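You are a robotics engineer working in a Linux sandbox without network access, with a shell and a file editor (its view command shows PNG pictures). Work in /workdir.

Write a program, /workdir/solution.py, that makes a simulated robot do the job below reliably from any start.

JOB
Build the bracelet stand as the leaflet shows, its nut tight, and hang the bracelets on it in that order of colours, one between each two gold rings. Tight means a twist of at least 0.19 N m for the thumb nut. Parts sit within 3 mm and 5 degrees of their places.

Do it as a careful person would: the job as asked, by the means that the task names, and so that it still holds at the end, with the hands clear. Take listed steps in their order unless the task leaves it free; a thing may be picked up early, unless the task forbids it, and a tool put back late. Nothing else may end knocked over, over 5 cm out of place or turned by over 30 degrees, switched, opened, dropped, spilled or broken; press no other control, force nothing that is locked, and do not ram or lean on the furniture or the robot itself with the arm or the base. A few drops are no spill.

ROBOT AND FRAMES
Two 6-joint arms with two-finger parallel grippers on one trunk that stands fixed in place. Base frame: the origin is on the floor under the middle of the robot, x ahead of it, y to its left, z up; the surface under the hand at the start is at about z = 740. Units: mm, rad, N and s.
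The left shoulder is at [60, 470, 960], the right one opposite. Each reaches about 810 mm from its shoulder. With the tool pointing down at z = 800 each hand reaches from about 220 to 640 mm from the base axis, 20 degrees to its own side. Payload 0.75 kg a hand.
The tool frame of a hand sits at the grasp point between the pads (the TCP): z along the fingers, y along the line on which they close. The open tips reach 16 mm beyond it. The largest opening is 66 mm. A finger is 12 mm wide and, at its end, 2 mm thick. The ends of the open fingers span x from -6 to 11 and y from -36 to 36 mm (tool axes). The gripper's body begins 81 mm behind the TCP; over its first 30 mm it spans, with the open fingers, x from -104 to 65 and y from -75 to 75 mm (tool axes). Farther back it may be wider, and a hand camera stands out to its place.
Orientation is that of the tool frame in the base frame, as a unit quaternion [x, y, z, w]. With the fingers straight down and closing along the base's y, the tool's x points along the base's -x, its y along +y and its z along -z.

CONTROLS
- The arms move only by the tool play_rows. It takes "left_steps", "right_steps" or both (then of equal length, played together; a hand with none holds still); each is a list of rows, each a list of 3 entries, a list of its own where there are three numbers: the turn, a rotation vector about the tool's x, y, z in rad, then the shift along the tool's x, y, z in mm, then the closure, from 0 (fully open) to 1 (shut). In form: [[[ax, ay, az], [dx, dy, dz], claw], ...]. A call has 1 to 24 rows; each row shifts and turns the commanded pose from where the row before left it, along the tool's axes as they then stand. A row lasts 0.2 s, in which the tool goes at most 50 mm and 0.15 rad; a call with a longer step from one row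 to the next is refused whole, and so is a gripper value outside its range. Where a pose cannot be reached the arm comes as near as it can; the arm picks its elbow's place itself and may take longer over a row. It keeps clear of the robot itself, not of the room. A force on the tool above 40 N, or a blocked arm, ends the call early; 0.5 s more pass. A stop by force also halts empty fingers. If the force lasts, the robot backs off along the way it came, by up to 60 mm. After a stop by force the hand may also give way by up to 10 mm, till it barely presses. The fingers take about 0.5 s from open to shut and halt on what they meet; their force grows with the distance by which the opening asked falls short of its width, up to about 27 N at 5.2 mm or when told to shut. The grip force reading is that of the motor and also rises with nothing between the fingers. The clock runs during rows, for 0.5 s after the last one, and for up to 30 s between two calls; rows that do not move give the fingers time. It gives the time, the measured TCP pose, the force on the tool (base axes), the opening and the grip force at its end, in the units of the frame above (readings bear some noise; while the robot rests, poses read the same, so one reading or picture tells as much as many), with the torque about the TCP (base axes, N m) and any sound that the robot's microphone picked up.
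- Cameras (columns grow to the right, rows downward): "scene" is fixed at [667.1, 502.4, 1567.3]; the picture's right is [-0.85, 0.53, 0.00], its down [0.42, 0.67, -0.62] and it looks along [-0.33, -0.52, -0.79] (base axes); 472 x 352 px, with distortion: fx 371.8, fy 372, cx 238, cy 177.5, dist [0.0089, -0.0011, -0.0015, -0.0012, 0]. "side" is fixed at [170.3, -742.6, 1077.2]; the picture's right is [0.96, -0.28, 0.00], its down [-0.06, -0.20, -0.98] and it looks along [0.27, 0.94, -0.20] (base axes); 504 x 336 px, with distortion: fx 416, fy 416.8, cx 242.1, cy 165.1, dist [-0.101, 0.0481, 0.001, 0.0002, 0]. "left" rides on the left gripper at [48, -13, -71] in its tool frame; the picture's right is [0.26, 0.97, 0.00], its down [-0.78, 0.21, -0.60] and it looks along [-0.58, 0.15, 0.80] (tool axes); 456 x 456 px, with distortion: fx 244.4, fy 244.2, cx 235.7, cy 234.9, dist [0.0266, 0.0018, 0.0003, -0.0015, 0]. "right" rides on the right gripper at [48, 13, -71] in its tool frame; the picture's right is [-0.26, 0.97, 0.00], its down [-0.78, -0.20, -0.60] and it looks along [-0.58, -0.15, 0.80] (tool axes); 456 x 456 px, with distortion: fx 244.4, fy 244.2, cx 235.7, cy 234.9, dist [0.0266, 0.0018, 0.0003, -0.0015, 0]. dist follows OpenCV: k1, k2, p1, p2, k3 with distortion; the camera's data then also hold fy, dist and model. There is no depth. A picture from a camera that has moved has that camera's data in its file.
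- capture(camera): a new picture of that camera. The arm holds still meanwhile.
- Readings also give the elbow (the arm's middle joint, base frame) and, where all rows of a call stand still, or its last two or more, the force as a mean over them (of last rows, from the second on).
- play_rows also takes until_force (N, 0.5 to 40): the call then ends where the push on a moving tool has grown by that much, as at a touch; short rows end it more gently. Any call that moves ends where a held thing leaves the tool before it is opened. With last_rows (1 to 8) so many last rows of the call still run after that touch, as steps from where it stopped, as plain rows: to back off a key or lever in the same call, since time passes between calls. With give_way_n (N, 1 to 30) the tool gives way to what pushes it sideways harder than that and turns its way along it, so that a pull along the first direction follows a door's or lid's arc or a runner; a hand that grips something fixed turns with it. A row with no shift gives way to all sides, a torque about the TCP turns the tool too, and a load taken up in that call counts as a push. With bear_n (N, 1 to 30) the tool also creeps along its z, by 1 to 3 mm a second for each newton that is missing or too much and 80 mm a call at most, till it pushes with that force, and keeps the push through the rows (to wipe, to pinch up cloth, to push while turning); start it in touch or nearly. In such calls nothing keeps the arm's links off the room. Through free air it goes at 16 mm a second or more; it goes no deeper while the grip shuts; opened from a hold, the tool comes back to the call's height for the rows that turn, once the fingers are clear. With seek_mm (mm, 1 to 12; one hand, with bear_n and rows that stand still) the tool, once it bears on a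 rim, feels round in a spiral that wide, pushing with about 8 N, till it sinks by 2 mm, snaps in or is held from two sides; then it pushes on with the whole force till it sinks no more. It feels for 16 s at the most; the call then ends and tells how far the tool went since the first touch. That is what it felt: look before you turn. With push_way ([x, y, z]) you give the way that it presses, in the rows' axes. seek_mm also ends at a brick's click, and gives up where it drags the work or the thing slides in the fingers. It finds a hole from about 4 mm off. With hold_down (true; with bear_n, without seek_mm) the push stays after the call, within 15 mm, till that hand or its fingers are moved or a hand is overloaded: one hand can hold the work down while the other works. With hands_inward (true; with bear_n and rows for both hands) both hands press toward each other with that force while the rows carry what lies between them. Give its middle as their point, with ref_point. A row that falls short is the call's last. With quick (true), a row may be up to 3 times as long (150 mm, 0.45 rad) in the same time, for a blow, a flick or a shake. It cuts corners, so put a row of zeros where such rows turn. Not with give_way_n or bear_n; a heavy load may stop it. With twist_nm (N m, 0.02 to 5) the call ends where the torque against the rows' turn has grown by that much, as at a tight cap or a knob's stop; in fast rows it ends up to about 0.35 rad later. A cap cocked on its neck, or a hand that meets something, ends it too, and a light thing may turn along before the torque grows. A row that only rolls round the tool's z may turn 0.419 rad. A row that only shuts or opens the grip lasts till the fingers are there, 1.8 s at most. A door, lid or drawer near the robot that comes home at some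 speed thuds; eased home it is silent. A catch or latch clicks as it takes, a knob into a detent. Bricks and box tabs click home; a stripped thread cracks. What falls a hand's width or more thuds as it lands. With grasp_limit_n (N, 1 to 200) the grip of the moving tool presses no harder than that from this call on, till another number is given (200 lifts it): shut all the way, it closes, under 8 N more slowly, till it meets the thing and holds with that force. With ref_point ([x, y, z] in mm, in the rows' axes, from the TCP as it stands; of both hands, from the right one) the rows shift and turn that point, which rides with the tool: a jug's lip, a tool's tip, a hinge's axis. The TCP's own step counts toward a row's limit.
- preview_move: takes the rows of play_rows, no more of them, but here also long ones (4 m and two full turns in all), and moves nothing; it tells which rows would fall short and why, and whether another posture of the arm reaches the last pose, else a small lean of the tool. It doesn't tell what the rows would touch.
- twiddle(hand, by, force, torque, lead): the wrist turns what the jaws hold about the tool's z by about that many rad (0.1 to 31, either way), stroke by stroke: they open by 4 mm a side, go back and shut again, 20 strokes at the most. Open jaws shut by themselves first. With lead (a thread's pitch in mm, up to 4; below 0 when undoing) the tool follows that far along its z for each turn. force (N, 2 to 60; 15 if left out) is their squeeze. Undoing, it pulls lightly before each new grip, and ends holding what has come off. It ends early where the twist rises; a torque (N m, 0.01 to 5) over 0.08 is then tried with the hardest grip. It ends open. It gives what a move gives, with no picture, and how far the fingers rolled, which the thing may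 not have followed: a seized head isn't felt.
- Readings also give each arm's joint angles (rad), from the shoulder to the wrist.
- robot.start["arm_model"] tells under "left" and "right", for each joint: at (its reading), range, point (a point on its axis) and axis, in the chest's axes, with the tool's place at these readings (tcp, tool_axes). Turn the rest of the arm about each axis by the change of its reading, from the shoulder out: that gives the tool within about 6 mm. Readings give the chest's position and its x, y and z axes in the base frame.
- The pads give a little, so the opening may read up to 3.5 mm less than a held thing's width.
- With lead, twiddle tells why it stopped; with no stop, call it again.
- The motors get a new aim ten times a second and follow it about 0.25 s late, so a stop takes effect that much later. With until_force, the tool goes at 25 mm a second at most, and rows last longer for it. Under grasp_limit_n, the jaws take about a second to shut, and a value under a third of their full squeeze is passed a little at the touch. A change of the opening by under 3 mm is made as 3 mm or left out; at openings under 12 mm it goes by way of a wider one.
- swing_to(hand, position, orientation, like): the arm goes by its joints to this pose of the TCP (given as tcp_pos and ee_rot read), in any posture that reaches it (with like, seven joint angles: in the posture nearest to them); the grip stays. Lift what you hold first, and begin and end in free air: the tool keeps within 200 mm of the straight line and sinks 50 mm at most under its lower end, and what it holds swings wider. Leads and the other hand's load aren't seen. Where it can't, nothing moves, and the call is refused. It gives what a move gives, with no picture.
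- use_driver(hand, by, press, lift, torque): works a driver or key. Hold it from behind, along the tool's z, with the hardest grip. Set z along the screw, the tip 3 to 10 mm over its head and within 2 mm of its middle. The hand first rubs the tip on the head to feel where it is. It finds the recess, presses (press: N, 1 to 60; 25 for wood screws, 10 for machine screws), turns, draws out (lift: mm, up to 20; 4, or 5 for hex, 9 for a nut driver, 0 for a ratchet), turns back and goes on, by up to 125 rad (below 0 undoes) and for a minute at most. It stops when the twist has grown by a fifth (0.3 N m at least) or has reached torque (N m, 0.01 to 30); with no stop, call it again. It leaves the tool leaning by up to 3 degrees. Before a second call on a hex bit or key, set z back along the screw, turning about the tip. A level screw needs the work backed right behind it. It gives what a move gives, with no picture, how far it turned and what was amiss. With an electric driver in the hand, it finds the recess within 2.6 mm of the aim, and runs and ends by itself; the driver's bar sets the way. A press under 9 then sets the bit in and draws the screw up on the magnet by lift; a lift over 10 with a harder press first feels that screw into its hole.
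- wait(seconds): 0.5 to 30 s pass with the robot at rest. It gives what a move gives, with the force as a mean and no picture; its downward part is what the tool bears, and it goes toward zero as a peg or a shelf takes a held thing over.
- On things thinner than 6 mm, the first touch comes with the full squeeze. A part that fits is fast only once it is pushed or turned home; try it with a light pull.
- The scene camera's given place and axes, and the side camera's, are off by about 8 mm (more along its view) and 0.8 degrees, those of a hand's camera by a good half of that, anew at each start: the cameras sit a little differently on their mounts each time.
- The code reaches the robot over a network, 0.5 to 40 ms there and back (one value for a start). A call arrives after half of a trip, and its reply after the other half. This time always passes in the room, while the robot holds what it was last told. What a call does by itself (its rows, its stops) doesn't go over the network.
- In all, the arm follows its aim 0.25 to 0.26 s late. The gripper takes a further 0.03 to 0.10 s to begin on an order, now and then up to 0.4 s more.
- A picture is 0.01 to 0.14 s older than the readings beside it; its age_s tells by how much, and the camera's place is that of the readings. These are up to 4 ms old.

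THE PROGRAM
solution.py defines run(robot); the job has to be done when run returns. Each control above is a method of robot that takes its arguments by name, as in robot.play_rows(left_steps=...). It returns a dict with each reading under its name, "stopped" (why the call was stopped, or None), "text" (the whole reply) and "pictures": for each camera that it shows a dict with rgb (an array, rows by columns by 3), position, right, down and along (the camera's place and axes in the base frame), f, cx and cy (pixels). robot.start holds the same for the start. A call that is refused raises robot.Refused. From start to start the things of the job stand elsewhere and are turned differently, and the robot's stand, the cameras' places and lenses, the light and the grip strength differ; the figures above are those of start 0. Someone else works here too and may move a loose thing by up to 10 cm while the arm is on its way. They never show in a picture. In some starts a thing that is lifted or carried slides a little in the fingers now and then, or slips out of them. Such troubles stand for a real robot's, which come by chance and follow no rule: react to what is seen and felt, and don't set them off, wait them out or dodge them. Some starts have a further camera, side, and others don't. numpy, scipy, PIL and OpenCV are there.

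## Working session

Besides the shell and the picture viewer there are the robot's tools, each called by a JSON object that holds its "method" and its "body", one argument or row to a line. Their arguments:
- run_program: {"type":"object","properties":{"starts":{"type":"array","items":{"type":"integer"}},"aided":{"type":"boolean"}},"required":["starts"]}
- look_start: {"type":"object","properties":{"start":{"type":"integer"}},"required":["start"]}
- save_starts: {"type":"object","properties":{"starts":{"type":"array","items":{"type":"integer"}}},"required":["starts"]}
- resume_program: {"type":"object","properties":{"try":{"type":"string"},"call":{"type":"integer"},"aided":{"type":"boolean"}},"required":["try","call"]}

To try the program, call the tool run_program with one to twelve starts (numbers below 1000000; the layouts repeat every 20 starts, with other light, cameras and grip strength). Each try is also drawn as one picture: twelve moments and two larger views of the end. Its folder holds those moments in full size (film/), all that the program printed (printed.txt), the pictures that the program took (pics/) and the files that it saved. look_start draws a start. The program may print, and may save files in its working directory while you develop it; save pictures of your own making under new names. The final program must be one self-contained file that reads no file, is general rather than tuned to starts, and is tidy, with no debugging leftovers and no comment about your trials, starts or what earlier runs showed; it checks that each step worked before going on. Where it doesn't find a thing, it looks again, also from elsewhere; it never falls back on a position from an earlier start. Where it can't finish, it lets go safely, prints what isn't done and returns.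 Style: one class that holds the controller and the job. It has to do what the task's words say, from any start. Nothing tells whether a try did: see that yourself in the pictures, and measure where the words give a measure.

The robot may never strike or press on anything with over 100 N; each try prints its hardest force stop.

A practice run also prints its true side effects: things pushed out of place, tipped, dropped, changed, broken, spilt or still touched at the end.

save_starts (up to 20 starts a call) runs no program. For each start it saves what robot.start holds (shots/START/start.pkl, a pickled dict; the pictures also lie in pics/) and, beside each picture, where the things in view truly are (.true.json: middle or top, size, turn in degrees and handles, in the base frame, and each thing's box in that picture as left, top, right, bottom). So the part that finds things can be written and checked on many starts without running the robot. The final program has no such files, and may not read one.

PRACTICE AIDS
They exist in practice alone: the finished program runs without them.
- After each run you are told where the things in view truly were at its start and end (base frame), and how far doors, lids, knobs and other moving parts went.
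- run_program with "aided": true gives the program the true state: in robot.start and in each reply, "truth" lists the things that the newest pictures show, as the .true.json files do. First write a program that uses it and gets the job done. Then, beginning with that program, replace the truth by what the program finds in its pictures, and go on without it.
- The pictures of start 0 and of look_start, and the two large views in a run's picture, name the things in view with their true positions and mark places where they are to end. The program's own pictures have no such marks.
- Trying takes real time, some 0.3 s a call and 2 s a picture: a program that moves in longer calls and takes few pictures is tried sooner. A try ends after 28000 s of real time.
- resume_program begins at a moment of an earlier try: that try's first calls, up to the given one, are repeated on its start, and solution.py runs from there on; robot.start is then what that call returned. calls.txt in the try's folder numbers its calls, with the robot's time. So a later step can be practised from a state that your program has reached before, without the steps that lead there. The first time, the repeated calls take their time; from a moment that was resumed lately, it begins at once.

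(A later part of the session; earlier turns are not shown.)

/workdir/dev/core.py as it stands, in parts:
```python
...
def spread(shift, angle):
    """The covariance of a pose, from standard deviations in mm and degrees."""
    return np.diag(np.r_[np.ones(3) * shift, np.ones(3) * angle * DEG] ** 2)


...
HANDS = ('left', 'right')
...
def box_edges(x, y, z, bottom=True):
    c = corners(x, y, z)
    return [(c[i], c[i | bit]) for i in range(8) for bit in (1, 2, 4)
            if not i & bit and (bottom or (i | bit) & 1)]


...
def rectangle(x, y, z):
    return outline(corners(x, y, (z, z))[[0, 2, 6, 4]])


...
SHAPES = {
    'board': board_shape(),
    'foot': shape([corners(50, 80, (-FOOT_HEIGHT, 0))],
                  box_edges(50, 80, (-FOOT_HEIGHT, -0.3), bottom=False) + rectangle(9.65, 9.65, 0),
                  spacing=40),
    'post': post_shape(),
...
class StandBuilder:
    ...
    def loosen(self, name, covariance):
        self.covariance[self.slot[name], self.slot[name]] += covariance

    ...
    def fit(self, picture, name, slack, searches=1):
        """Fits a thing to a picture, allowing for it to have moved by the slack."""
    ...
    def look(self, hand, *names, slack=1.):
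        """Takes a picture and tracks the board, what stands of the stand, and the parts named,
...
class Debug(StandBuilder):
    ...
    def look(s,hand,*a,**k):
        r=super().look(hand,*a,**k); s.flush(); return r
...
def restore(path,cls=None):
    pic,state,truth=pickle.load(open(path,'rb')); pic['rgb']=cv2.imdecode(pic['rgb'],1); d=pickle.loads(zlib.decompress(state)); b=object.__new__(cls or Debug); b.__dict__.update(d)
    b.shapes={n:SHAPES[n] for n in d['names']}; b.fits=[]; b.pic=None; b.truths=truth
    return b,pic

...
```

View /workdir/v/a.png

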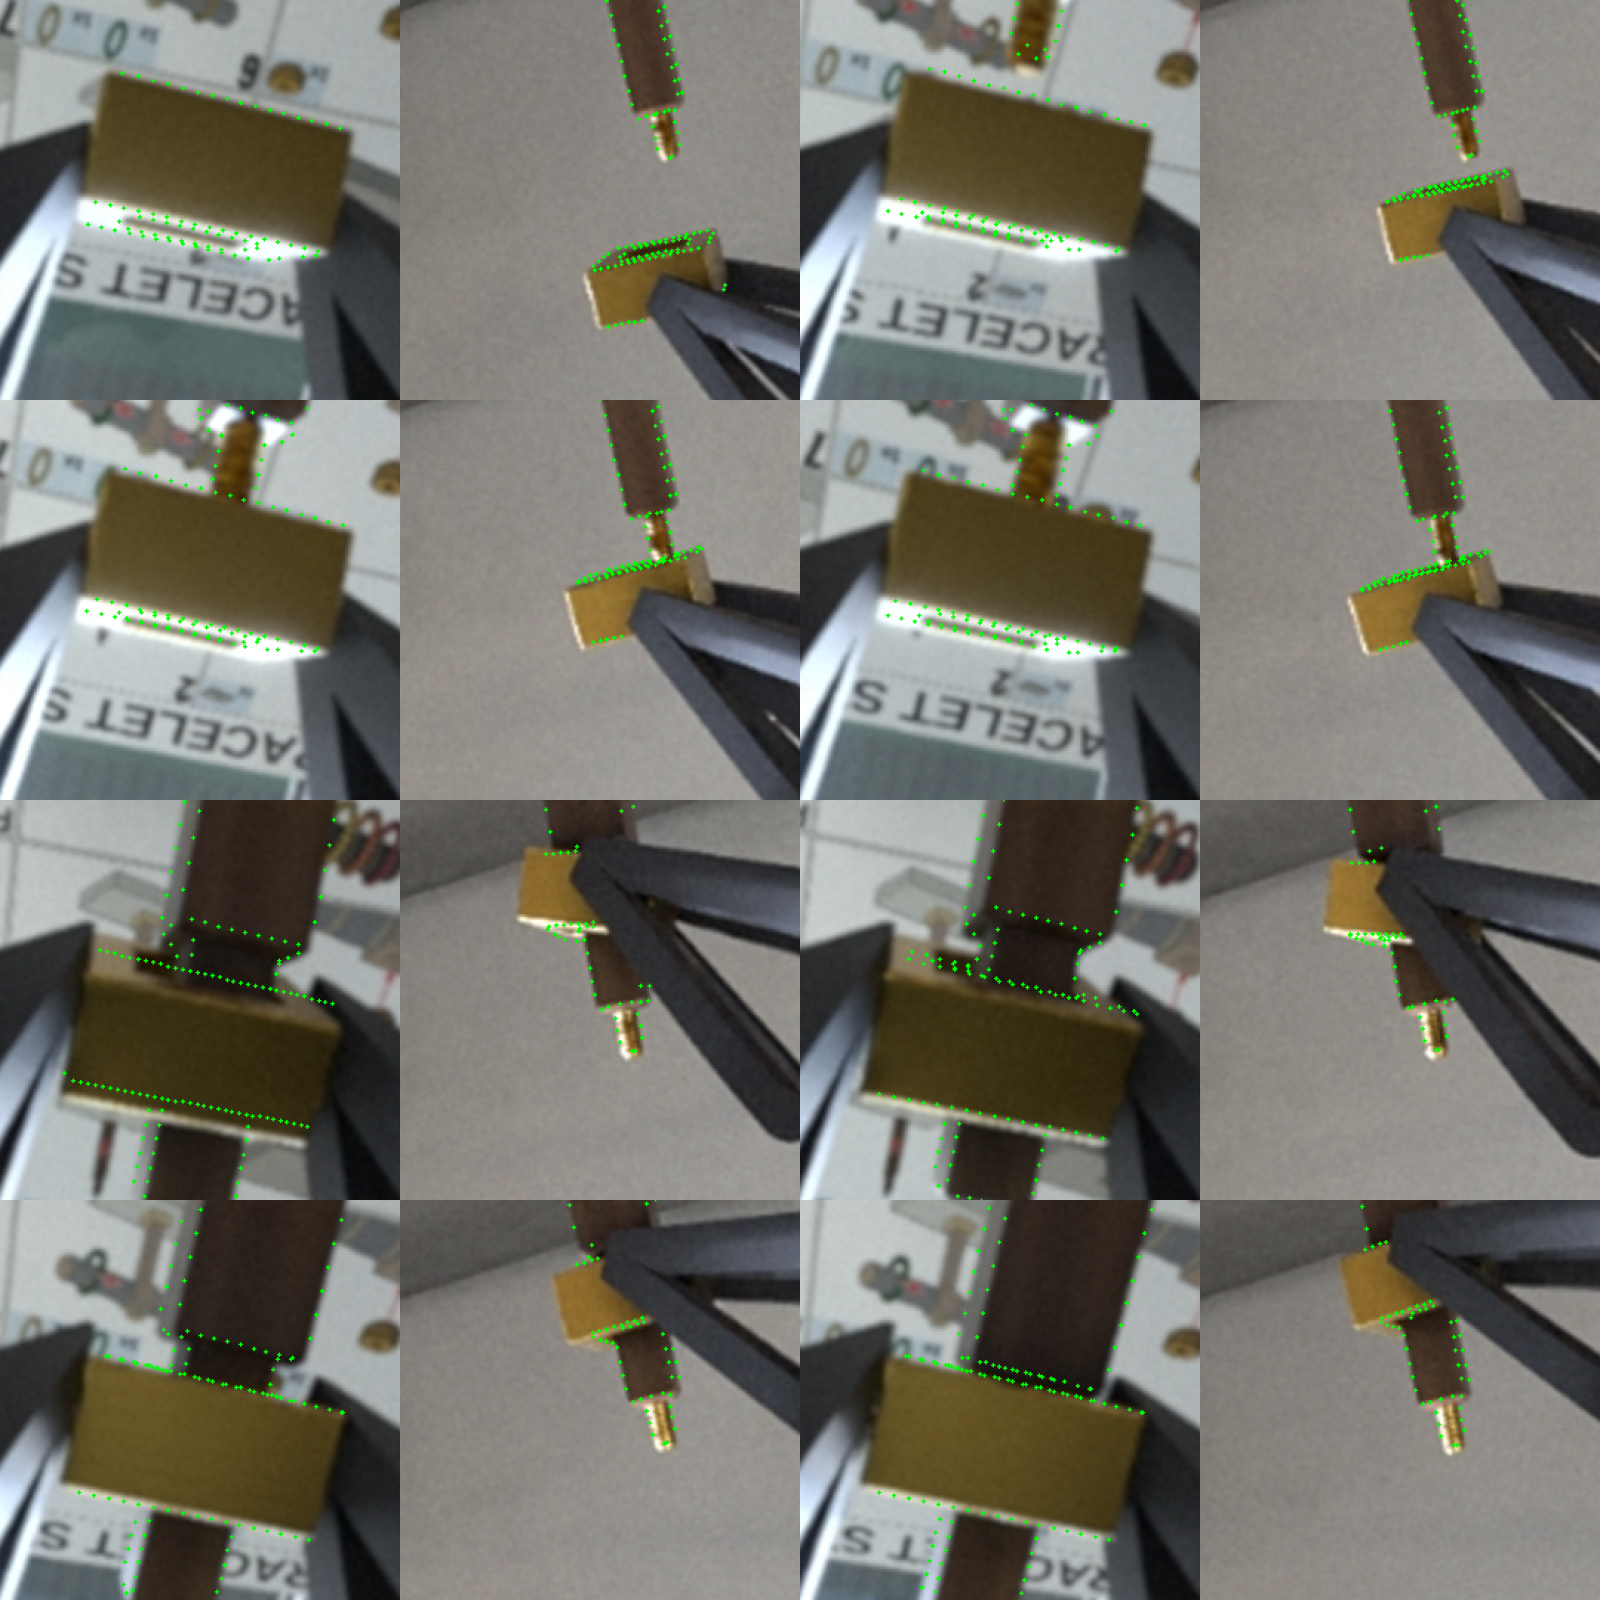

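```bash
cd /workdir && sed -n 187,195p src/c_core.py; grep -n "^def hidden" -A22 src/a_geometry.py; grep -n "^def box_edges" -A10 src/a_geometry.py; grep -n "^def contour" -A45 src/b_pictures.py; sed -n 318,376p src/a_geometry.py; for d in runs/*; do n=$(ls $d/p*.pkl 2>/dev/null | wc -l); [ $n -gt 0 ] && echo -n "$(basename $d):$n "; done; echo; grep -l "15.6" v/*.py dev/*.py | head -20
```

```text
    def screen(self, name, camera, margin=0.3):
        """The solids that may hide a thing from a camera, grown a little where they are others."""
        placed = [(thing, self.where(other), -0.35 if other == name else margin)
                  for other, thing in self.shapes.items()]
        for hand in HANDS:
            count, grown = (2, 0.7) if hand == self.parent[camera] else (4, 2.)
            placed += [(thing, at, grown) for thing, at in self.arm(hand)[:count]]
        return gather(placed)

509:def hidden(eye, points, solids):
510-    """Which points cannot be seen from the eye."""
511-    planes, centres, radii = solids
512-    rays, to_centres = points - eye, centres - eye
513-    lengths = norm(rays, axis=1)
514-    along = np.clip(unit(rays) @ to_centres.T, 0, lengths[:, None] - 0.3)
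515-    miss = (to_centres ** 2).sum(1) - 2 * along * (unit(rays) @ to_centres.T) + along ** 2
516-    ray, solid = np.nonzero(miss < radii ** 2)
517-    rate = np.einsum('nkc,nc->nk', planes[solid, :, :3], rays[ray]) + 1e-12
518-    crossing = -(planes[solid] @ np.r_[eye, 1]) / rate
519-    enters = np.where(rate < 0, crossing, 0).max(1, initial=0)
520-    leaves = np.where(rate > 0, crossing, 1).min(1, initial=1)
521-    return np.isin(np.arange(len(points)), ray[enters < leaves])
522-
523-
524-def gap(points, solids, limit=40.):
525-    """The least distance from the points to the solids, up to the limit."""
526-    planes, centres, radii = solids
527-    near = norm(np.clip(centres, points.min(0), points.max(0)) - centres, axis=1) < radii + limit
528-    planes, centres, radii = planes[near], centres[near], radii[near]
529-    squares = (points ** 2).sum(1)[:, None] - 2 * points @ centres.T + (centres ** 2).sum(1)
530-    point, solid = np.nonzero(squares < (radii + limit) ** 2)
531-    flat = np.einsum('nkc,nc->nk', planes[solid, :, :3], points[point]) + planes[solid, :, 3]
208:def box_edges(x, y, z, bottom=True):
209-    c = corners(x, y, z)
210-    return [(c[i], c[i | bit]) for i in range(8) for bit in (1, 2, 4)
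211-            if not i & bit and (bottom or (i | bit) & 1)]
212-
213-
214-def outline(points):
215-    return list(zip(points, np.roll(points, -1, axis=0)))
216-
217-
218-def rectangle(x, y, z):
61:def contour(picture, thing, eye, spacing):
62-    """Points along a shape's edges and outlines as seen from the eye, about spacing pixels apart.
63-
64-    Also gives their tangents and the number of the line that each lies on."""
65-    lines = [thing.edges]
66-    for a, b, radius in thing.rods:
67-        axis = unit(b - a)
68-        out = eye - a - axis * ((eye - a) @ axis)
69-        ratio = min(radius / norm(out), 1)
70-        for side in (1, -1):
71-            way = ratio * unit(out) + side * np.sqrt(1 - ratio ** 2) * np.cross(axis, unit(out))
72-            lines.append([(a + radius * way, b + radius * way)])
73-    lines = np.concatenate(lines)
74-    rays = unit(lines - eye)
75-    counts = (norm(rays[:, 0] - rays[:, 1], axis=1) * picture['f'] / spacing + 0.5).astype(int)
76-    line = np.repeat(np.arange(len(lines)), counts)
77-    share = (np.arange(len(line)) - np.repeat(np.cumsum(counts) - counts, counts) + 1)
78-    along = (lines[:, 1] - lines[:, 0])[line]
79-    points, tangents = lines[line, 0] + along * (share / (counts[line] + 1))[:, None], unit(along)
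80-    if len(thing.beads):
81-        sight = unit(eye - thing.beads)[:, None]
82-        across = unit(np.cross(sight, (0.3, 0.1, 0.9)))
83-        ring = circle(1, 2, 0, 10)
84-        out = ring[:, :1] * across + ring[:, 1:2] * np.cross(sight, across)
85-        points = (thing.beads[:, None] + BEAD_RADIUS * out).reshape(-1, 3)
86-        tangents = np.cross(sight, out).reshape(-1, 3)
87-        line = np.repeat(np.arange(len(thing.beads)), len(ring))
88-    return points, tangents, line
89-
90-
91-def image_motion(picture, at, points, tangents):
92-    """Pixels and normals of contour points of a thing whose pose in the camera is at, and how
93-    the pixels move with that pose."""
94-    seen = apply(at, points)
95-    pixels = project(picture, seen)
96-    along = unit(project(picture, apply(at, points + 0.1 * tangents)) - pixels)
97-    slopes = np.concatenate([np.broadcast_to(np.eye(2), (len(seen), 2, 2)),
98-                             -seen[:, :2, None] / seen[:, 2:, None]], axis=2)
99-    slopes = slopes * picture['f'] / seen[:, 2:, None] @ at[:3, :3]
100-    jacobian = np.concatenate([slopes, np.cross(points[:, None], slopes)], axis=2)
101-    return pixels, along @ QUARTER_TURN, jacobian
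102-
103-
104-def edge_strength(picture, level):
105-    """Edge strength above its surroundings, for eight normals, at 1 / 2 ** level of full size and
106-    with a border of zeros."""


def board_shape():
    blocks = [(around(RACK_X, 47), around(195 * s, 70), (0, RACK_TOP)) for s in (1, -1)]
    blocks += [(around(103, 25), around(-210, 25), (0, 22))]
    blocks += [(around(-105 + 24.5 * a, 3.5), around(71 * b, 6), (0, 30))
               for a, b in product((1, -1), repeat=2)]
    edges = rectangle(138, 287.5, 0)
    edges += [edge for block in blocks for edge in box_edges(*block, bottom=False)]
    edges += [edge for slot in SLOTS
              for edge in rectangle(around(RACK_X, 39.3), around(slot[1, 3], 5.9), RACK_TOP)]
    blocks += [(around(-105, 20), around(y, 8), (0, 7)) for y in (-71, 0, 71)]
    return shape([corners(*block) for block in blocks + [(140, 290, (TABLE, 0))]], edges,
                 spacing=40)


def bar_shape():
    bands = [s * y + side for s, y, side in product((1, -1), GOLD_RINGS[1:], (1.35, -1.35))]
    edges = box_edges(19.85, 16.9, 19.85) + rectangle(6.65, 6.65, 20) + rectangle(6.65, 6.65, -20)
    edges += [edge for y in bands for edge in outline(circle(20.4, 1, y, 20))]
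    return shape([corners(20, 17, 20), drum(20, 1, 17, 128), drum(20, 1, -128, -17)], edges,
                 [((0, 26 * s, 0), (0, 116 * s, 0), 20) for s in (1, -1)], spacing=8)


def sleeve_shape():
    walls = [(16, (9.6, 16), 8), (16, (-16, -9.6), 8), ((9.6, 16), 16, 8), ((-16, -9.6), 16, 8)]
    return shape([corners(*wall) for wall in walls],
                 box_edges(15.6, 15.6, 7.8) + rectangle(9.6, 9.6, 7.8) + rectangle(9.6, 9.6, -7.8))


def post_shape():
    shaft, tenon = (9, 9, (0, SHAFT_TOP)), (6, 6, (SHAFT_TOP, TENON_TOP))
    edges = box_edges(*shaft) + box_edges(*tenon, bottom=False)
    edges += outline(circle(2.8, 2, STUD_TOP, 6))
    return shape([corners(*shaft), corners(*tenon), drum(3, 2, TENON_TOP, STUD_TOP)], edges,
                 [((0, 0, TENON_TOP), (0, 0, STUD_TOP), 3)])


def nut_shape():
    rims = ((13.4, 8, 16), (13.4, -3, 16), (8.2, -8, 12), (3, 8, 8), (3, -8, 8))
    return shape([drum(13.2, 2, -3, 8), drum(8.5, 2, -8, -3)],
                 [edge for r, z, count in rims for edge in outline(circle(r, 2, z, count))],
                 [((0, 0, -3), (0, 0, 8), 13.5), ((0, 0, -8), (0, 0, -3), 8.2)])


SHAPES = {
    'board': board_shape(),
    'foot': shape([corners(50, 80, (-FOOT_HEIGHT, 0))],
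                  box_edges(50, 80, (-FOOT_HEIGHT, -0.3), bottom=False) + rectangle(9.65, 9.65, 0),
                  spacing=40),
    'post': post_shape(),
    'sleeve': sleeve_shape(),
    'bar': bar_shape(),
    'nut': nut_shape(),
}

GOLDEN = ('sleeve', 'nut')

# The leaflet's order, as each bracelet's place along the bar (to the left of the post).
040_start0:28 040_start1:25 040_start11:28 040_start12:25 040_start18:25 040_start3:28 040_start5:28 040_start7:28 040_start8:25 040_start9:28 041_start46:87 044_start0:38 045_start3:8 050_start66:34 051_start66:29 052_start66:23 053_start55:21 056_start65:51 069_start241:95 071_start256:3 072_start256:3 075_start101:31 075_start318:32 075_start87:29 075_start96:38 076_start318:295 076_start325:335 
v/final_066.py
v/final_068.py
v/final_073.py
v/final_077.py
v/final_079.py
dev/bev.py
dev/core.py
```

```bash
cd /workdir && cat dev/bev.py; sed -n 1,100p src/d_find.py; sed -n 142,198p src/d_find.py; nproc
```

```text
from core import *
import re,glob,sys,copy
name=sys.argv[1]; L=[]
for f in sorted(glob.glob('/workdir/runs/065*/log.txt')):
    hits=[int(m[1]) for m in re.finditer(r'pic (\d+) .* %s:0\.\d+/(\d\d+)'%name,open(f).read())][:14]
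    L+=[(os.path.dirname(f),n) for n in hits[::2]]
def sleeve(a,z,h): return box_edges(a,a,z)+rectangle(h,h,z)+rectangle(h,h,-z)
if name=='sleeve': V={k:dict(edges=np.reshape(sleeve(*k),(-1,2,3))) for k in ((16,8,9.6),(15.6,7.8,9.6),(15.7,7.7,9.6),(15.5,7.7,9.6),(15.6,7.6,9.6),(15.6,7.7,9.4),(15.4,7.7,9.7),(15.7,7.7,9.7))}
else:
    def nut(r,top,mid,r2,h):
        rims=((r,top,16),(r,mid,16),(r2,-8,12),(h,8,8),(h,-8,8))
        return dict(edges=np.reshape([e for r_,z,c in rims for e in outline(circle(r_,2,z,c))],(-1,2,3)),rods=[(np.array((0,0,mid)),np.array((0,0,top)),r+.1),(np.array((0,0,-8)),np.array((0,0,mid)),r2)])
    V={k:nut(*k) for k in ((13.2,8,-3,8.5,3),(13.4,8,-3,8.2,3),(13.6,8,-3,8.2,3),(13.4,8,-3.3,8.2,3),(13.4,8.3,-3,8.2,3),(13.6,8.2,-3.2,8.2,3),(13.8,8,-3.2,8.3,3),(13.5,8,-3.2,7.9,3),(13.5,8,-3.2,8.2,2.7))}
R=[]
for d,n in L:
    b,pic=restore('%s/p%03d.pkl'%(d,n)); b.capture=lambda c:pic; b.flush=lambda:0
    try: b.look(pic['camera'].split()[0],name,slack=2)
    except RuntimeError: continue
    row=[]
    for k,v in V.items():
        t=copy.copy(SHAPES[name]); t.__dict__.update(v); b.shapes[name]=t
        f=b.fit(pic,name,spread(.7,1),searches=0); row.append(f.share if f else 0)
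    R.append(row)
R=np.array(R); print(len(R))
for k,c in zip(V,R.T): print(k,'%.3f'%c.mean(),np.percentile(c,[2,10,25]).round(3).tolist())

    # ------------------------------------------------------------ finding

    def discover(self, pictures, name, parent, guesses, least):
        """Tries a thing at each guess, a pose with its covariance, and keeps the best of those that
        most pictures show with a share above least. If there is none, nothing changes."""
        before, options = self.memory(), []
        self.dbg = []
        for guess, doubt in guesses:
            self.add(name, guess, doubt, parent, SHAPES[name])
            fits = [(picture, self.fit(picture, name, 0)) for picture in pictures]
            fits = [(picture, fit) for picture, fit in fits if fit]
            good = [(picture, fit) for picture, fit in fits if fit.share > least and fit.count > 16]
            self.dbg.append((round(float(sum(f.share * f.count ** 0.3 for _, f in fits)), 2), [round(float(f.share), 2) for _, f in fits], guess[:3, 3].round().tolist(), guess[:3, 2].round(1).tolist()))
            if 2 * len(good) > len(pictures):
                rating = sum(fit.share * fit.count ** 0.3 for _, fit in fits)
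                options.append((rating, guess, doubt, *good[0]))
        self.recall(before)
        self.dbg.sort(reverse=True)
        if options:
            _, guess, doubt, picture, fit = max(options, key=itemgetter(0))
            self.add(name, guess, 4 * doubt, parent, SHAPES[name])
            self.take_in(picture, name, fit)
            for picture in pictures:
                self.track(picture, name)
        self.say('FOUND' if options else 'NOT FOUND', name, self.P(name, parent) if options else '', self.dbg[:2])
        return bool(options)

    def find_base(self, name, near):
        """Looks for the board or the foot round a pose, ever wider, with each camera in turn."""
        if name == 'board':
            spacing, doubt = 50, spread((35, 35, 1), (0.05, 0.05, 3))
        else:
            spacing, doubt = 33, spread((20, 20, 0.2), (0.1, 0.1, 10))
        sweeps = (100, [0]), (200, [0, -10, 10]), (100, [-20, 20, -30, 30, -50, 50])
        for camera, (reach, yaws) in product(('scene',) + HANDS, sweeps):
            steps = range(-reach, reach + 1, spacing)
            guesses = [(near @ pose((x, y, 0)) @ spun(yaw), doubt)
                       for x, y, yaw in product(steps, steps, yaws)]
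            if self.discover([self.capture(camera)], name, self.parent.get(name), guesses, 0.55):
                return
            self.clear_off()
        raise RuntimeError(f'the {name} is nowhere to be seen')

    def shown(self, picture, points):
        """The pixels of those points on the board that nothing known hides in a picture."""
        camera, points = self.where(picture['camera']), apply(self.where('board'), points)
        seen = apply(inverse(camera), points)
        covered = hidden(camera[:3, 3], points, self.screen(None, picture['camera']))
        return project(picture, seen[in_view(picture, seen) & ~covered])

    def gold_spots(self, picture):
        """The places on and round the board where a picture shows gold, or the white glare on a
        small shiny face, that is nothing known."""
        x, y = np.mgrid[-200:200:3., -420:420:3.]
        z = np.interp(board_edge(x, y), (0, 25), (13, 1))
        camera = self.where(picture['camera'])
        places = apply(self.where('board'), np.stack([x, y, z], -1))
        seen = apply(inverse(camera), places)
        pixels = project(picture, seen)
        white = pick(picture['rgb'].min(2), pixels)
        glare = cv2.morphologyEx(white, cv2.MORPH_TOPHAT, np.ones((15, 15))) > 90
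        gold = (pick(np.float32(goldness(picture)), pixels) + glare / 2) * in_view(picture, seen)
        some = gold > 0.1
        solids = self.screen(None, picture['camera'], margin=3)
        gold[some] *= ~hidden(camera[:3, 3], places[some], solids)
        gold[abs(board_edge(x, y)) < 7] *= 0.5
        gold = cv2.GaussianBlur(gold, (0, 0), 3.5)
        peaks = np.argwhere((gold == cv2.dilate(gold, np.ones((9, 9)))) & (gold > 0.12))
        return [(x[i, j], y[i, j]) for i, j in sorted(peaks, key=lambda ij: -gold[tuple(ij)])[:4]]

    def last_place(self, name):
        """Where over the board a part was last seen; its middle if the part never was."""
        return self.relative(name, 'board')[0][:2, 3] if name in self.value else np.zeros(2)

    def spot(self, picture, name, reach=np.inf, least=0.45):
        """Looks in a picture for the sleeve or the nut, within a reach of its last place. Tells
        whether it is there."""
        self.shapes.pop(name, None)
        half, yaws = (16, range(0, 90, 18)) if name == 'sleeve' else (11, [0])
        spots = [xy for xy in self.gold_spots(picture) if norm(xy - self.last_place(name)) < reach]
        guesses = [guess for x, y in spots for guess in resting_poses(x, y, half, yaws)]
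        found = self.discover([picture], name, 'board', guesses, least)
        if found and self.value[name][2, 2] > np.cos(2 * DEG):
            self.lying.add(name)
        elif found:
            self.lying.discard(name)
        return found

    def scan(self, x, y):
        """Looks down on a place on the board with the nearer hand. Tells whether it can."""
        hand = 'left' if y >= 0 else 'right'
        target = apply(self.where('board'), corners(around(x, 55), around(y, 90), (30, 30))[::2])
        if abs(y) < 120:
            self.park(OTHER[hand])
        if not self.view(hand, target, -15 * SIDE[hand], 70, 260, but=self.shapes):
            return False
        self.look(hand)
        return True

    def colouring(self, picture, name, at):
        """How well a picture's colours suit a missing part at a pose on the board, from 0 to 1."""
        thing = SHAPES[name]
        pixels = self.shown(picture, apply(at, thing.beads if name in BAYS else thing.points * 0.9))
        return pick(likeness(picture, name), pixels[None]).mean() if len(pixels) else 0

    def plausible(self, pictures, name, at):
        """Whether a missing part at a pose on the board rests on something and has its colour."""
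        points = apply(at, SHAPES[name].points)
        solids = gather([(thing, self.relative(other, 'board')[0], 0)
                         for other, thing in self.shapes.items()])
        afloat = min(gap(points, solids), points[:, 2].min() - TABLE)
        if afloat > 5.5 or afloat < -5.5 and name not in BAYS:
            return False
        colourings = (self.colouring(picture, name, at) for picture in pictures)
        return name in ('post', 'bar') or max(colourings) > 0.3

    def candidates(self, pictures, name, place, scatter):
        """The plausible poses of a missing part round a place on the board, the best first."""
        poses = hunt(name, pictures, place, scatter, self.random) if pictures else []
        return [at for at in poses if self.plausible(pictures, name, at)]

    def glimpse(self, name, place):
        """The likeliest pose of a missing part round a place on the board, from afar, or None."""
        area = corners(around(place[0], 85), around(place[1], 100), (20, 20))
        pictures = self.look_round(area, 320, ((10, 75), (80, 55), (-5, 45)))
        poses = self.candidates(pictures, name, place, 65)
        doubt = spread(2, 160 / SHAPES[name].size)
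        guesses = [(at, doubt) for at in poses + self.usual_places(name)]
        if not self.discover(pictures, name, 'board', guesses, 0.42):
            return poses[0] if poses else None
        self.shapes.pop(name)
        return self.value[name]

    def confirm(self, name, at):
        """Looks closely whether a part is near a pose on the board, and which way round."""
        thing = SHAPES[name]
        box = apply(at, corners(*zip(thing.points.min(0), thing.points.max(0))))
        pictures = self.look_round(box, 115 + 0.7 * thing.size, ((10, 65), (70, 45), (25, 25)))
        poses = [at] + self.candidates(pictures, name, box[:, :2].mean(0), 18)[:1]
        guesses = [(some @ turned, spread(2, 160 / thing.size))
                   for some in poses for turned in lookalikes(thing)]
        return self.discover(pictures, name, 'board', guesses, 0.44 if name in GOLDEN else 0.48)

    def search(self, name):
        """Looks for a missing part, first round its last place, then all over the board."""
        self.shapes.pop(name, None)
        last = self.last_place(name)
        if name in self.lying and self.scan(*last) and self.spot(self.picture, name, reach=130):
            return
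        self.lying.discard(name)
        for place in [last] + sorted(SURVEY, key=lambda xy: norm(xy - last)):
            at = self.glimpse(name, np.array(place))
            if at is not None and self.confirm(name, at):
                return
        raise RuntimeError(f'the {name} is nowhere to be seen')

2
```

```bash
cd /workdir && cmp solution.py v/final_079.py; diff -rq src v/src_079; cat > dev/ve.py <<'E'
from core import *
import re,glob,sys,copy
L=[]
for f in sorted(glob.glob('/workdir/runs/07[56]*/log.txt')+glob.glob('/workdir/runs/069*/log.txt')):
    d=os.path.dirname(f)
    L+=[(d,int(m[1])) for m in re.finditer(r'pic (\d+) .* sleeve:0\.\d+/(\d+)',open(f).read()) if os.path.exists('%s/p%03d.pkl'%(d,int(m[1])))]
def edges(a,z=7.8,h=9.6): return np.reshape(box_edges(a,a,z)+rectangle(h,h,z)+rectangle(h,h,-z),(-1,2,3))
print(len(L))
for d,n in L:
    out=[]
    for a in (15.6,15.7,15.85):
        SHAPES['sleeve'].edges=edges(a)
        b,pic=restore('%s/p%03d.pkl'%(d,n)); b.capture=lambda c:pic; b.flush=lambda:0; b.note=lambda *a:0
        if 'sleeve' not in b.shapes: break
        h=pic['camera'].split()[0]; par=b.parent['sleeve']
        if par in HANDS: b.value['sleeve'][1,3]+=3; b.loosen('sleeve',spread(2,1))
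        try: r=b.look(h,'sleeve',slack=1)
        except RuntimeError: continue
        f=b.fit(pic,'sleeve',0,searches=0)
        out.append('%s %.2f/%3d y%4.1f'%(str(r['sleeve'])[0],f.share if f else 0,f.count if f else 0,b.value['sleeve'][1,3] if par in HANDS else 0))
    if out: print(d[-3:],n,h[0],par[:5],' | '.join(out))
E
cd dev && time python ve.py
```

```text
84
241 40 l board T 0.62/ 32 y 0.0 | T 0.63/ 40 y 0.0 | T 0.68/ 43 y 0.0
241 41 l board T 0.69/ 43 y 0.0 | T 0.66/ 49 y 0.0 | T 0.70/ 52 y 0.0
241 42 l board T 0.67/ 33 y 0.0 | T 0.63/ 43 y 0.0 | T 0.68/ 53 y 0.0
241 43 l left T 0.65/ 34 y 5.9 | T 0.45/ 32 y 4.9 | T 0.48/ 36 y 4.5
241 44 l left T 0.64/ 33 y 6.2 | T 0.46/ 32 y 6.4 | T 0.70/ 53 y-0.1
241 45 l left T 0.65/ 27 y 4.7 | T 0.64/ 40 y 0.1 | T 0.69/ 42 y 0.1
241 46 l left T 0.87/ 24 y 3.9 | T 0.72/ 32 y 0.3 | T 0.76/ 32 y 0.2
241 47 r left T 0.62/ 27 y 3.9 | T 0.71/ 45 y 3.9 | T 0.71/ 45 y 4.1
241 48 l left T 0.76/ 22 y 2.4 | T 0.61/ 26 y 0.5 | T 0.64/ 28 y-0.0
241 49 r left T 0.66/ 13 y 3.6 | T 0.82/ 32 y 3.6 | T 0.82/ 32 y 3.8
241 50 l left T 0.76/ 22 y 3.8 | T 0.66/ 30 y 0.1 | T 0.70/ 32 y-0.1
241 51 r left T 0.79/ 17 y 3.9 | T 0.80/ 31 y 3.5 | T 0.83/ 32 y 3.7
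241 52 l left T 0.80/ 49 y 2.6 | T 0.67/ 31 y 0.2 | T 0.71/ 31 y 0.2
241 53 r left T 0.85/ 24 y 3.4 | T 0.80/ 35 y 2.8 | T 0.82/ 36 y 3.1
241 54 l left T 0.78/ 23 y 2.1 | T 0.66/ 30 y 0.3 | T 0.72/ 33 y 0.3
241 55 r left T 0.84/ 25 y 3.4 | T 0.73/ 34 y 2.9 | T 0.77/ 35 y 3.0
241 56 l left T 0.74/ 45 y 2.9 | T 0.65/ 29 y 0.3 | T 0.71/ 32 y 0.3
241 57 r left T 0.83/ 27 y 3.1 | T 0.80/ 35 y 2.8 | T 0.84/ 37 y 3.0
241 58 l left T 0.75/ 46 y 4.2 | T 0.71/ 36 y 0.2 | T 0.74/ 36 y 0.6
241 59 r left T 0.70/ 17 y 3.1 | T 0.73/ 26 y 2.7 | T 0.72/ 26 y 2.9
241 60 l left T 0.81/ 55 y 2.2 | T 0.67/ 34 y 0.3 | T 0.68/ 33 y 0.4
241 61 r left T 0.93/ 19 y 2.8 | T 0.93/ 25 y 2.9 | T 0.93/ 24 y 3.0
241 62 l left T 0.72/ 47 y 3.4 | T 0.62/ 30 y 0.3 | T 0.66/ 33 y 0.5
241 64 l left T 0.71/ 38 y 3.4 | T 0.70/ 35 y 0.3 | T 0.70/ 35 y 0.4
241 66 l post T 0.57/ 31 y 0.0 | T 0.85/ 63 y 0.0 | T 0.86/ 54 y 0.0
241 68 l post T 0.88/ 38 y 0.0 | T 0.82/ 57 y 0.0 | T 0.86/ 55 y 0.0
318 33 l board T 0.70/ 36 y 0.0 | T 0.73/ 46 y 0.0 | T 0.77/ 47 y 0.0
318 34 l board T 0.63/ 36 y 0.0 | T 0.66/ 45 y 0.0 | T 0.64/ 45 y 0.0
318 35 l board T 0.65/ 36 y 0.0 | T 0.68/ 44 y 0.0 | T 0.68/ 45 y 0.0
318 36 l left T 0.65/ 32 y 3.1 | T 0.49/ 31 y 2.5 | T 0.48/ 31 y 2.7
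318 37 l left T 0.67/ 46 y 2.2 | T 0.55/ 51 y-0.1 | T 0.49/ 45 y 2.9
318 38 l left T 0.67/ 46 y 2.3 | T 0.59/ 50 y 2.0 | T 0.81/ 70 y-0.1
318 39 l left T 0.69/ 44 y 5.8 | T 0.55/ 50 y 2.3 | T 0.80/ 68 y-0.1
318 40 r left T 0.62/ 39 y 2.3 | T 0.72/ 56 y 2.1 | T 0.71/ 56 y 2.4
318 41 l left T 0.61/ 40 y 5.3 | T 0.73/ 65 y 0.0 | T 0.74/ 63 y 0.0
318 42 r left T 0.79/ 37 y 2.8 | T 0.79/ 51 y 3.0 | T 0.77/ 50 y 3.2
318 43 l left T 0.68/ 40 y 5.9 | T 0.57/ 45 y 3.3 | T 0.77/ 64 y 0.0
318 44 r left T 0.69/ 17 y 3.1 | T 0.73/ 32 y 3.0 | T 0.72/ 31 y 3.0
318 45 l left T 0.80/ 49 y 0.4 | T 0.81/ 66 y 0.1 | T 0.85/ 67 y 0.0
318 46 r left T 0.53/ 17 y 2.6 | T 0.59/ 29 y 2.7 | T 0.57/ 28 y 3.0
318 47 l left T 0.77/ 47 y 0.4 | T 0.72/ 58 y 0.3 | T 0.81/ 64 y 0.0
318 48 r left T 0.73/ 23 y 2.6 | T 0.71/ 35 y 2.6 | T 0.68/ 34 y 2.8
318 49 l left T 0.61/ 33 y 3.3 | T 0.77/ 61 y-0.1 | T 0.79/ 63 y-0.1
318 50 r left T 0.79/ 26 y 2.6 | T 0.74/ 37 y 2.4 | T 0.75/ 38 y 2.6
318 51 l left T 0.58/ 34 y 3.4 | T 0.77/ 61 y-0.0 | T 0.80/ 63 y-0.0
318 52 r left T 0.77/ 29 y 2.5 | T 0.74/ 37 y 2.3 | T 0.77/ 39 y 2.5
318 53 l left T 0.64/ 56 y 1.6 | T 0.69/ 51 y 0.4 | T 0.65/ 46 y 0.4
318 54 r left T 0.83/ 28 y 2.5 | T 0.70/ 31 y 2.2 | T 0.73/ 32 y 2.4
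318 55 l left T 0.72/ 39 y 0.7 | T 0.73/ 53 y 0.4 | T 0.78/ 46 y 0.5
318 56 r left T 0.88/ 17 y 2.4 | T 0.88/ 21 y 2.5 | T 0.85/ 20 y 2.6
318 57 l left T 0.73/ 41 y 0.3 | T 0.72/ 54 y 0.2 | T 0.72/ 53 y-0.1
318 59 l left T 0.75/ 68 y 0.2 | T 0.68/ 42 y 0.3 | T 0.67/ 40 y 0.2
318 61 l post T 0.79/ 50 y 0.0 | T 0.76/ 43 y 0.0 | T 0.72/ 44 y 0.0
318 63 l post T 0.76/ 46 y 0.0 | T 0.77/ 66 y 0.0 | T 0.79/ 66 y 0.0
325 31 l board T 0.83/ 45 y 0.0 | T 0.83/ 54 y 0.0 | T 0.81/ 53 y 0.0
325 32 l board T 0.85/ 54 y 0.0 | T 0.86/ 67 y 0.0 | T 0.83/ 63 y 0.0
325 33 l board T 0.75/ 36 y 0.0 | T 0.77/ 51 y 0.0 | T 0.72/ 47 y 0.0
325 34 l board T 0.69/ 34 y 0.0 | T 0.73/ 47 y 0.0 | T 0.69/ 45 y 0.0
325 35 l left T 0.51/ 24 y 4.3 | T 0.67/ 31 y 0.8 | T 0.52/ 37 y 4.1
325 36 l left T 0.70/ 27 y 3.4 | T 0.75/ 47 y 0.6 | T 0.69/ 42 y 0.7
325 37 l left T 0.61/ 29 y 3.9 | T 0.68/ 44 y 0.5 | T 0.68/ 43 y 0.5
325 38 l left T 0.69/ 32 y 2.6 | T 0.70/ 45 y 0.1 | T 0.71/ 45 y 0.0
325 39 r left T 0.73/ 58 y 2.1 | T 0.71/ 66 y 2.3 | T 0.71/ 66 y 2.5
325 40 l left T 0.66/ 30 y 2.9 | T 0.69/ 41 y 1.1 | T 0.71/ 44 y 0.4
325 41 r left T 0.65/ 48 y 2.5 | T 0.67/ 57 y 2.7 | T 0.68/ 59 y 2.8
325 42 l left T 0.73/ 31 y 2.9 | T 0.58/ 32 y 2.9 | T 0.57/ 33 y 2.8
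325 43 r left T 0.57/ 27 y 2.7 | T 0.65/ 41 y 3.4 | T 0.65/ 41 y 2.8
325 44 l left T 0.67/ 26 y 2.7 | T 0.73/ 43 y 0.6 | T 0.75/ 43 y 0.3
325 45 r left T 0.84/ 23 y 2.5 | T 0.78/ 36 y 3.2 | T 0.71/ 33 y 3.4
325 46 l left T 0.66/ 24 y 3.5 | T 0.76/ 43 y 0.5 | T 0.59/ 32 y 2.7
325 47 r left T 0.76/ 21 y 2.6 | T 0.78/ 36 y 3.2 | T 0.74/ 33 y 3.4
325 48 l left T 0.67/ 25 y 2.6 | T 0.72/ 42 y 0.6 | T 0.74/ 42 y 0.2
325 49 r left T 0.73/ 20 y 2.5 | T 0.73/ 34 y 3.2 | T 0.67/ 31 y 3.5
325 50 l left T 0.66/ 25 y 3.6 | T 0.74/ 43 y 0.5 | T 0.77/ 43 y 0.4
325 51 r left T 0.75/ 21 y 2.4 | T 0.69/ 30 y 3.3 | T 0.64/ 29 y 3.6
325 52 l left T 0.65/ 24 y 3.2 | T 0.68/ 38 y 0.4 | T 0.69/ 38 y 0.4
325 53 r left T 0.80/ 23 y 2.5 | T 0.73/ 34 y 3.0 | T 0.69/ 32 y 3.2
325 54 l left T 0.61/ 45 y 3.1 | T 0.68/ 36 y 0.2 | T 0.67/ 35 y 0.2
325 55 r left T 0.67/ 17 y 2.5 | T 0.67/ 25 y 2.4 | T 0.66/ 25 y 2.6
325 56 l left T 0.56/ 40 y 3.9 | T 0.64/ 35 y 0.3 | T 0.69/ 36 y 0.2
325 58 l left T 0.60/ 40 y 5.7 | T 0.75/ 39 y 0.1 | T 0.76/ 40 y 0.1
325 60 l left T 0.70/ 55 y 0.3 | T 0.68/ 37 y 0.2 | T 0.69/ 36 y 0.2
325 62 l post T 0.54/ 28 y 0.0 | T 0.62/ 44 y 0.0 | T 0.63/ 44 y 0.0
325 64 l post T 0.68/ 57 y 0.0 | T 0.70/ 35 y 0.0 | T 0.69/ 36 y 0.0
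real	0m35.588s
user	1m8.383s
sys	0m1.232s
```

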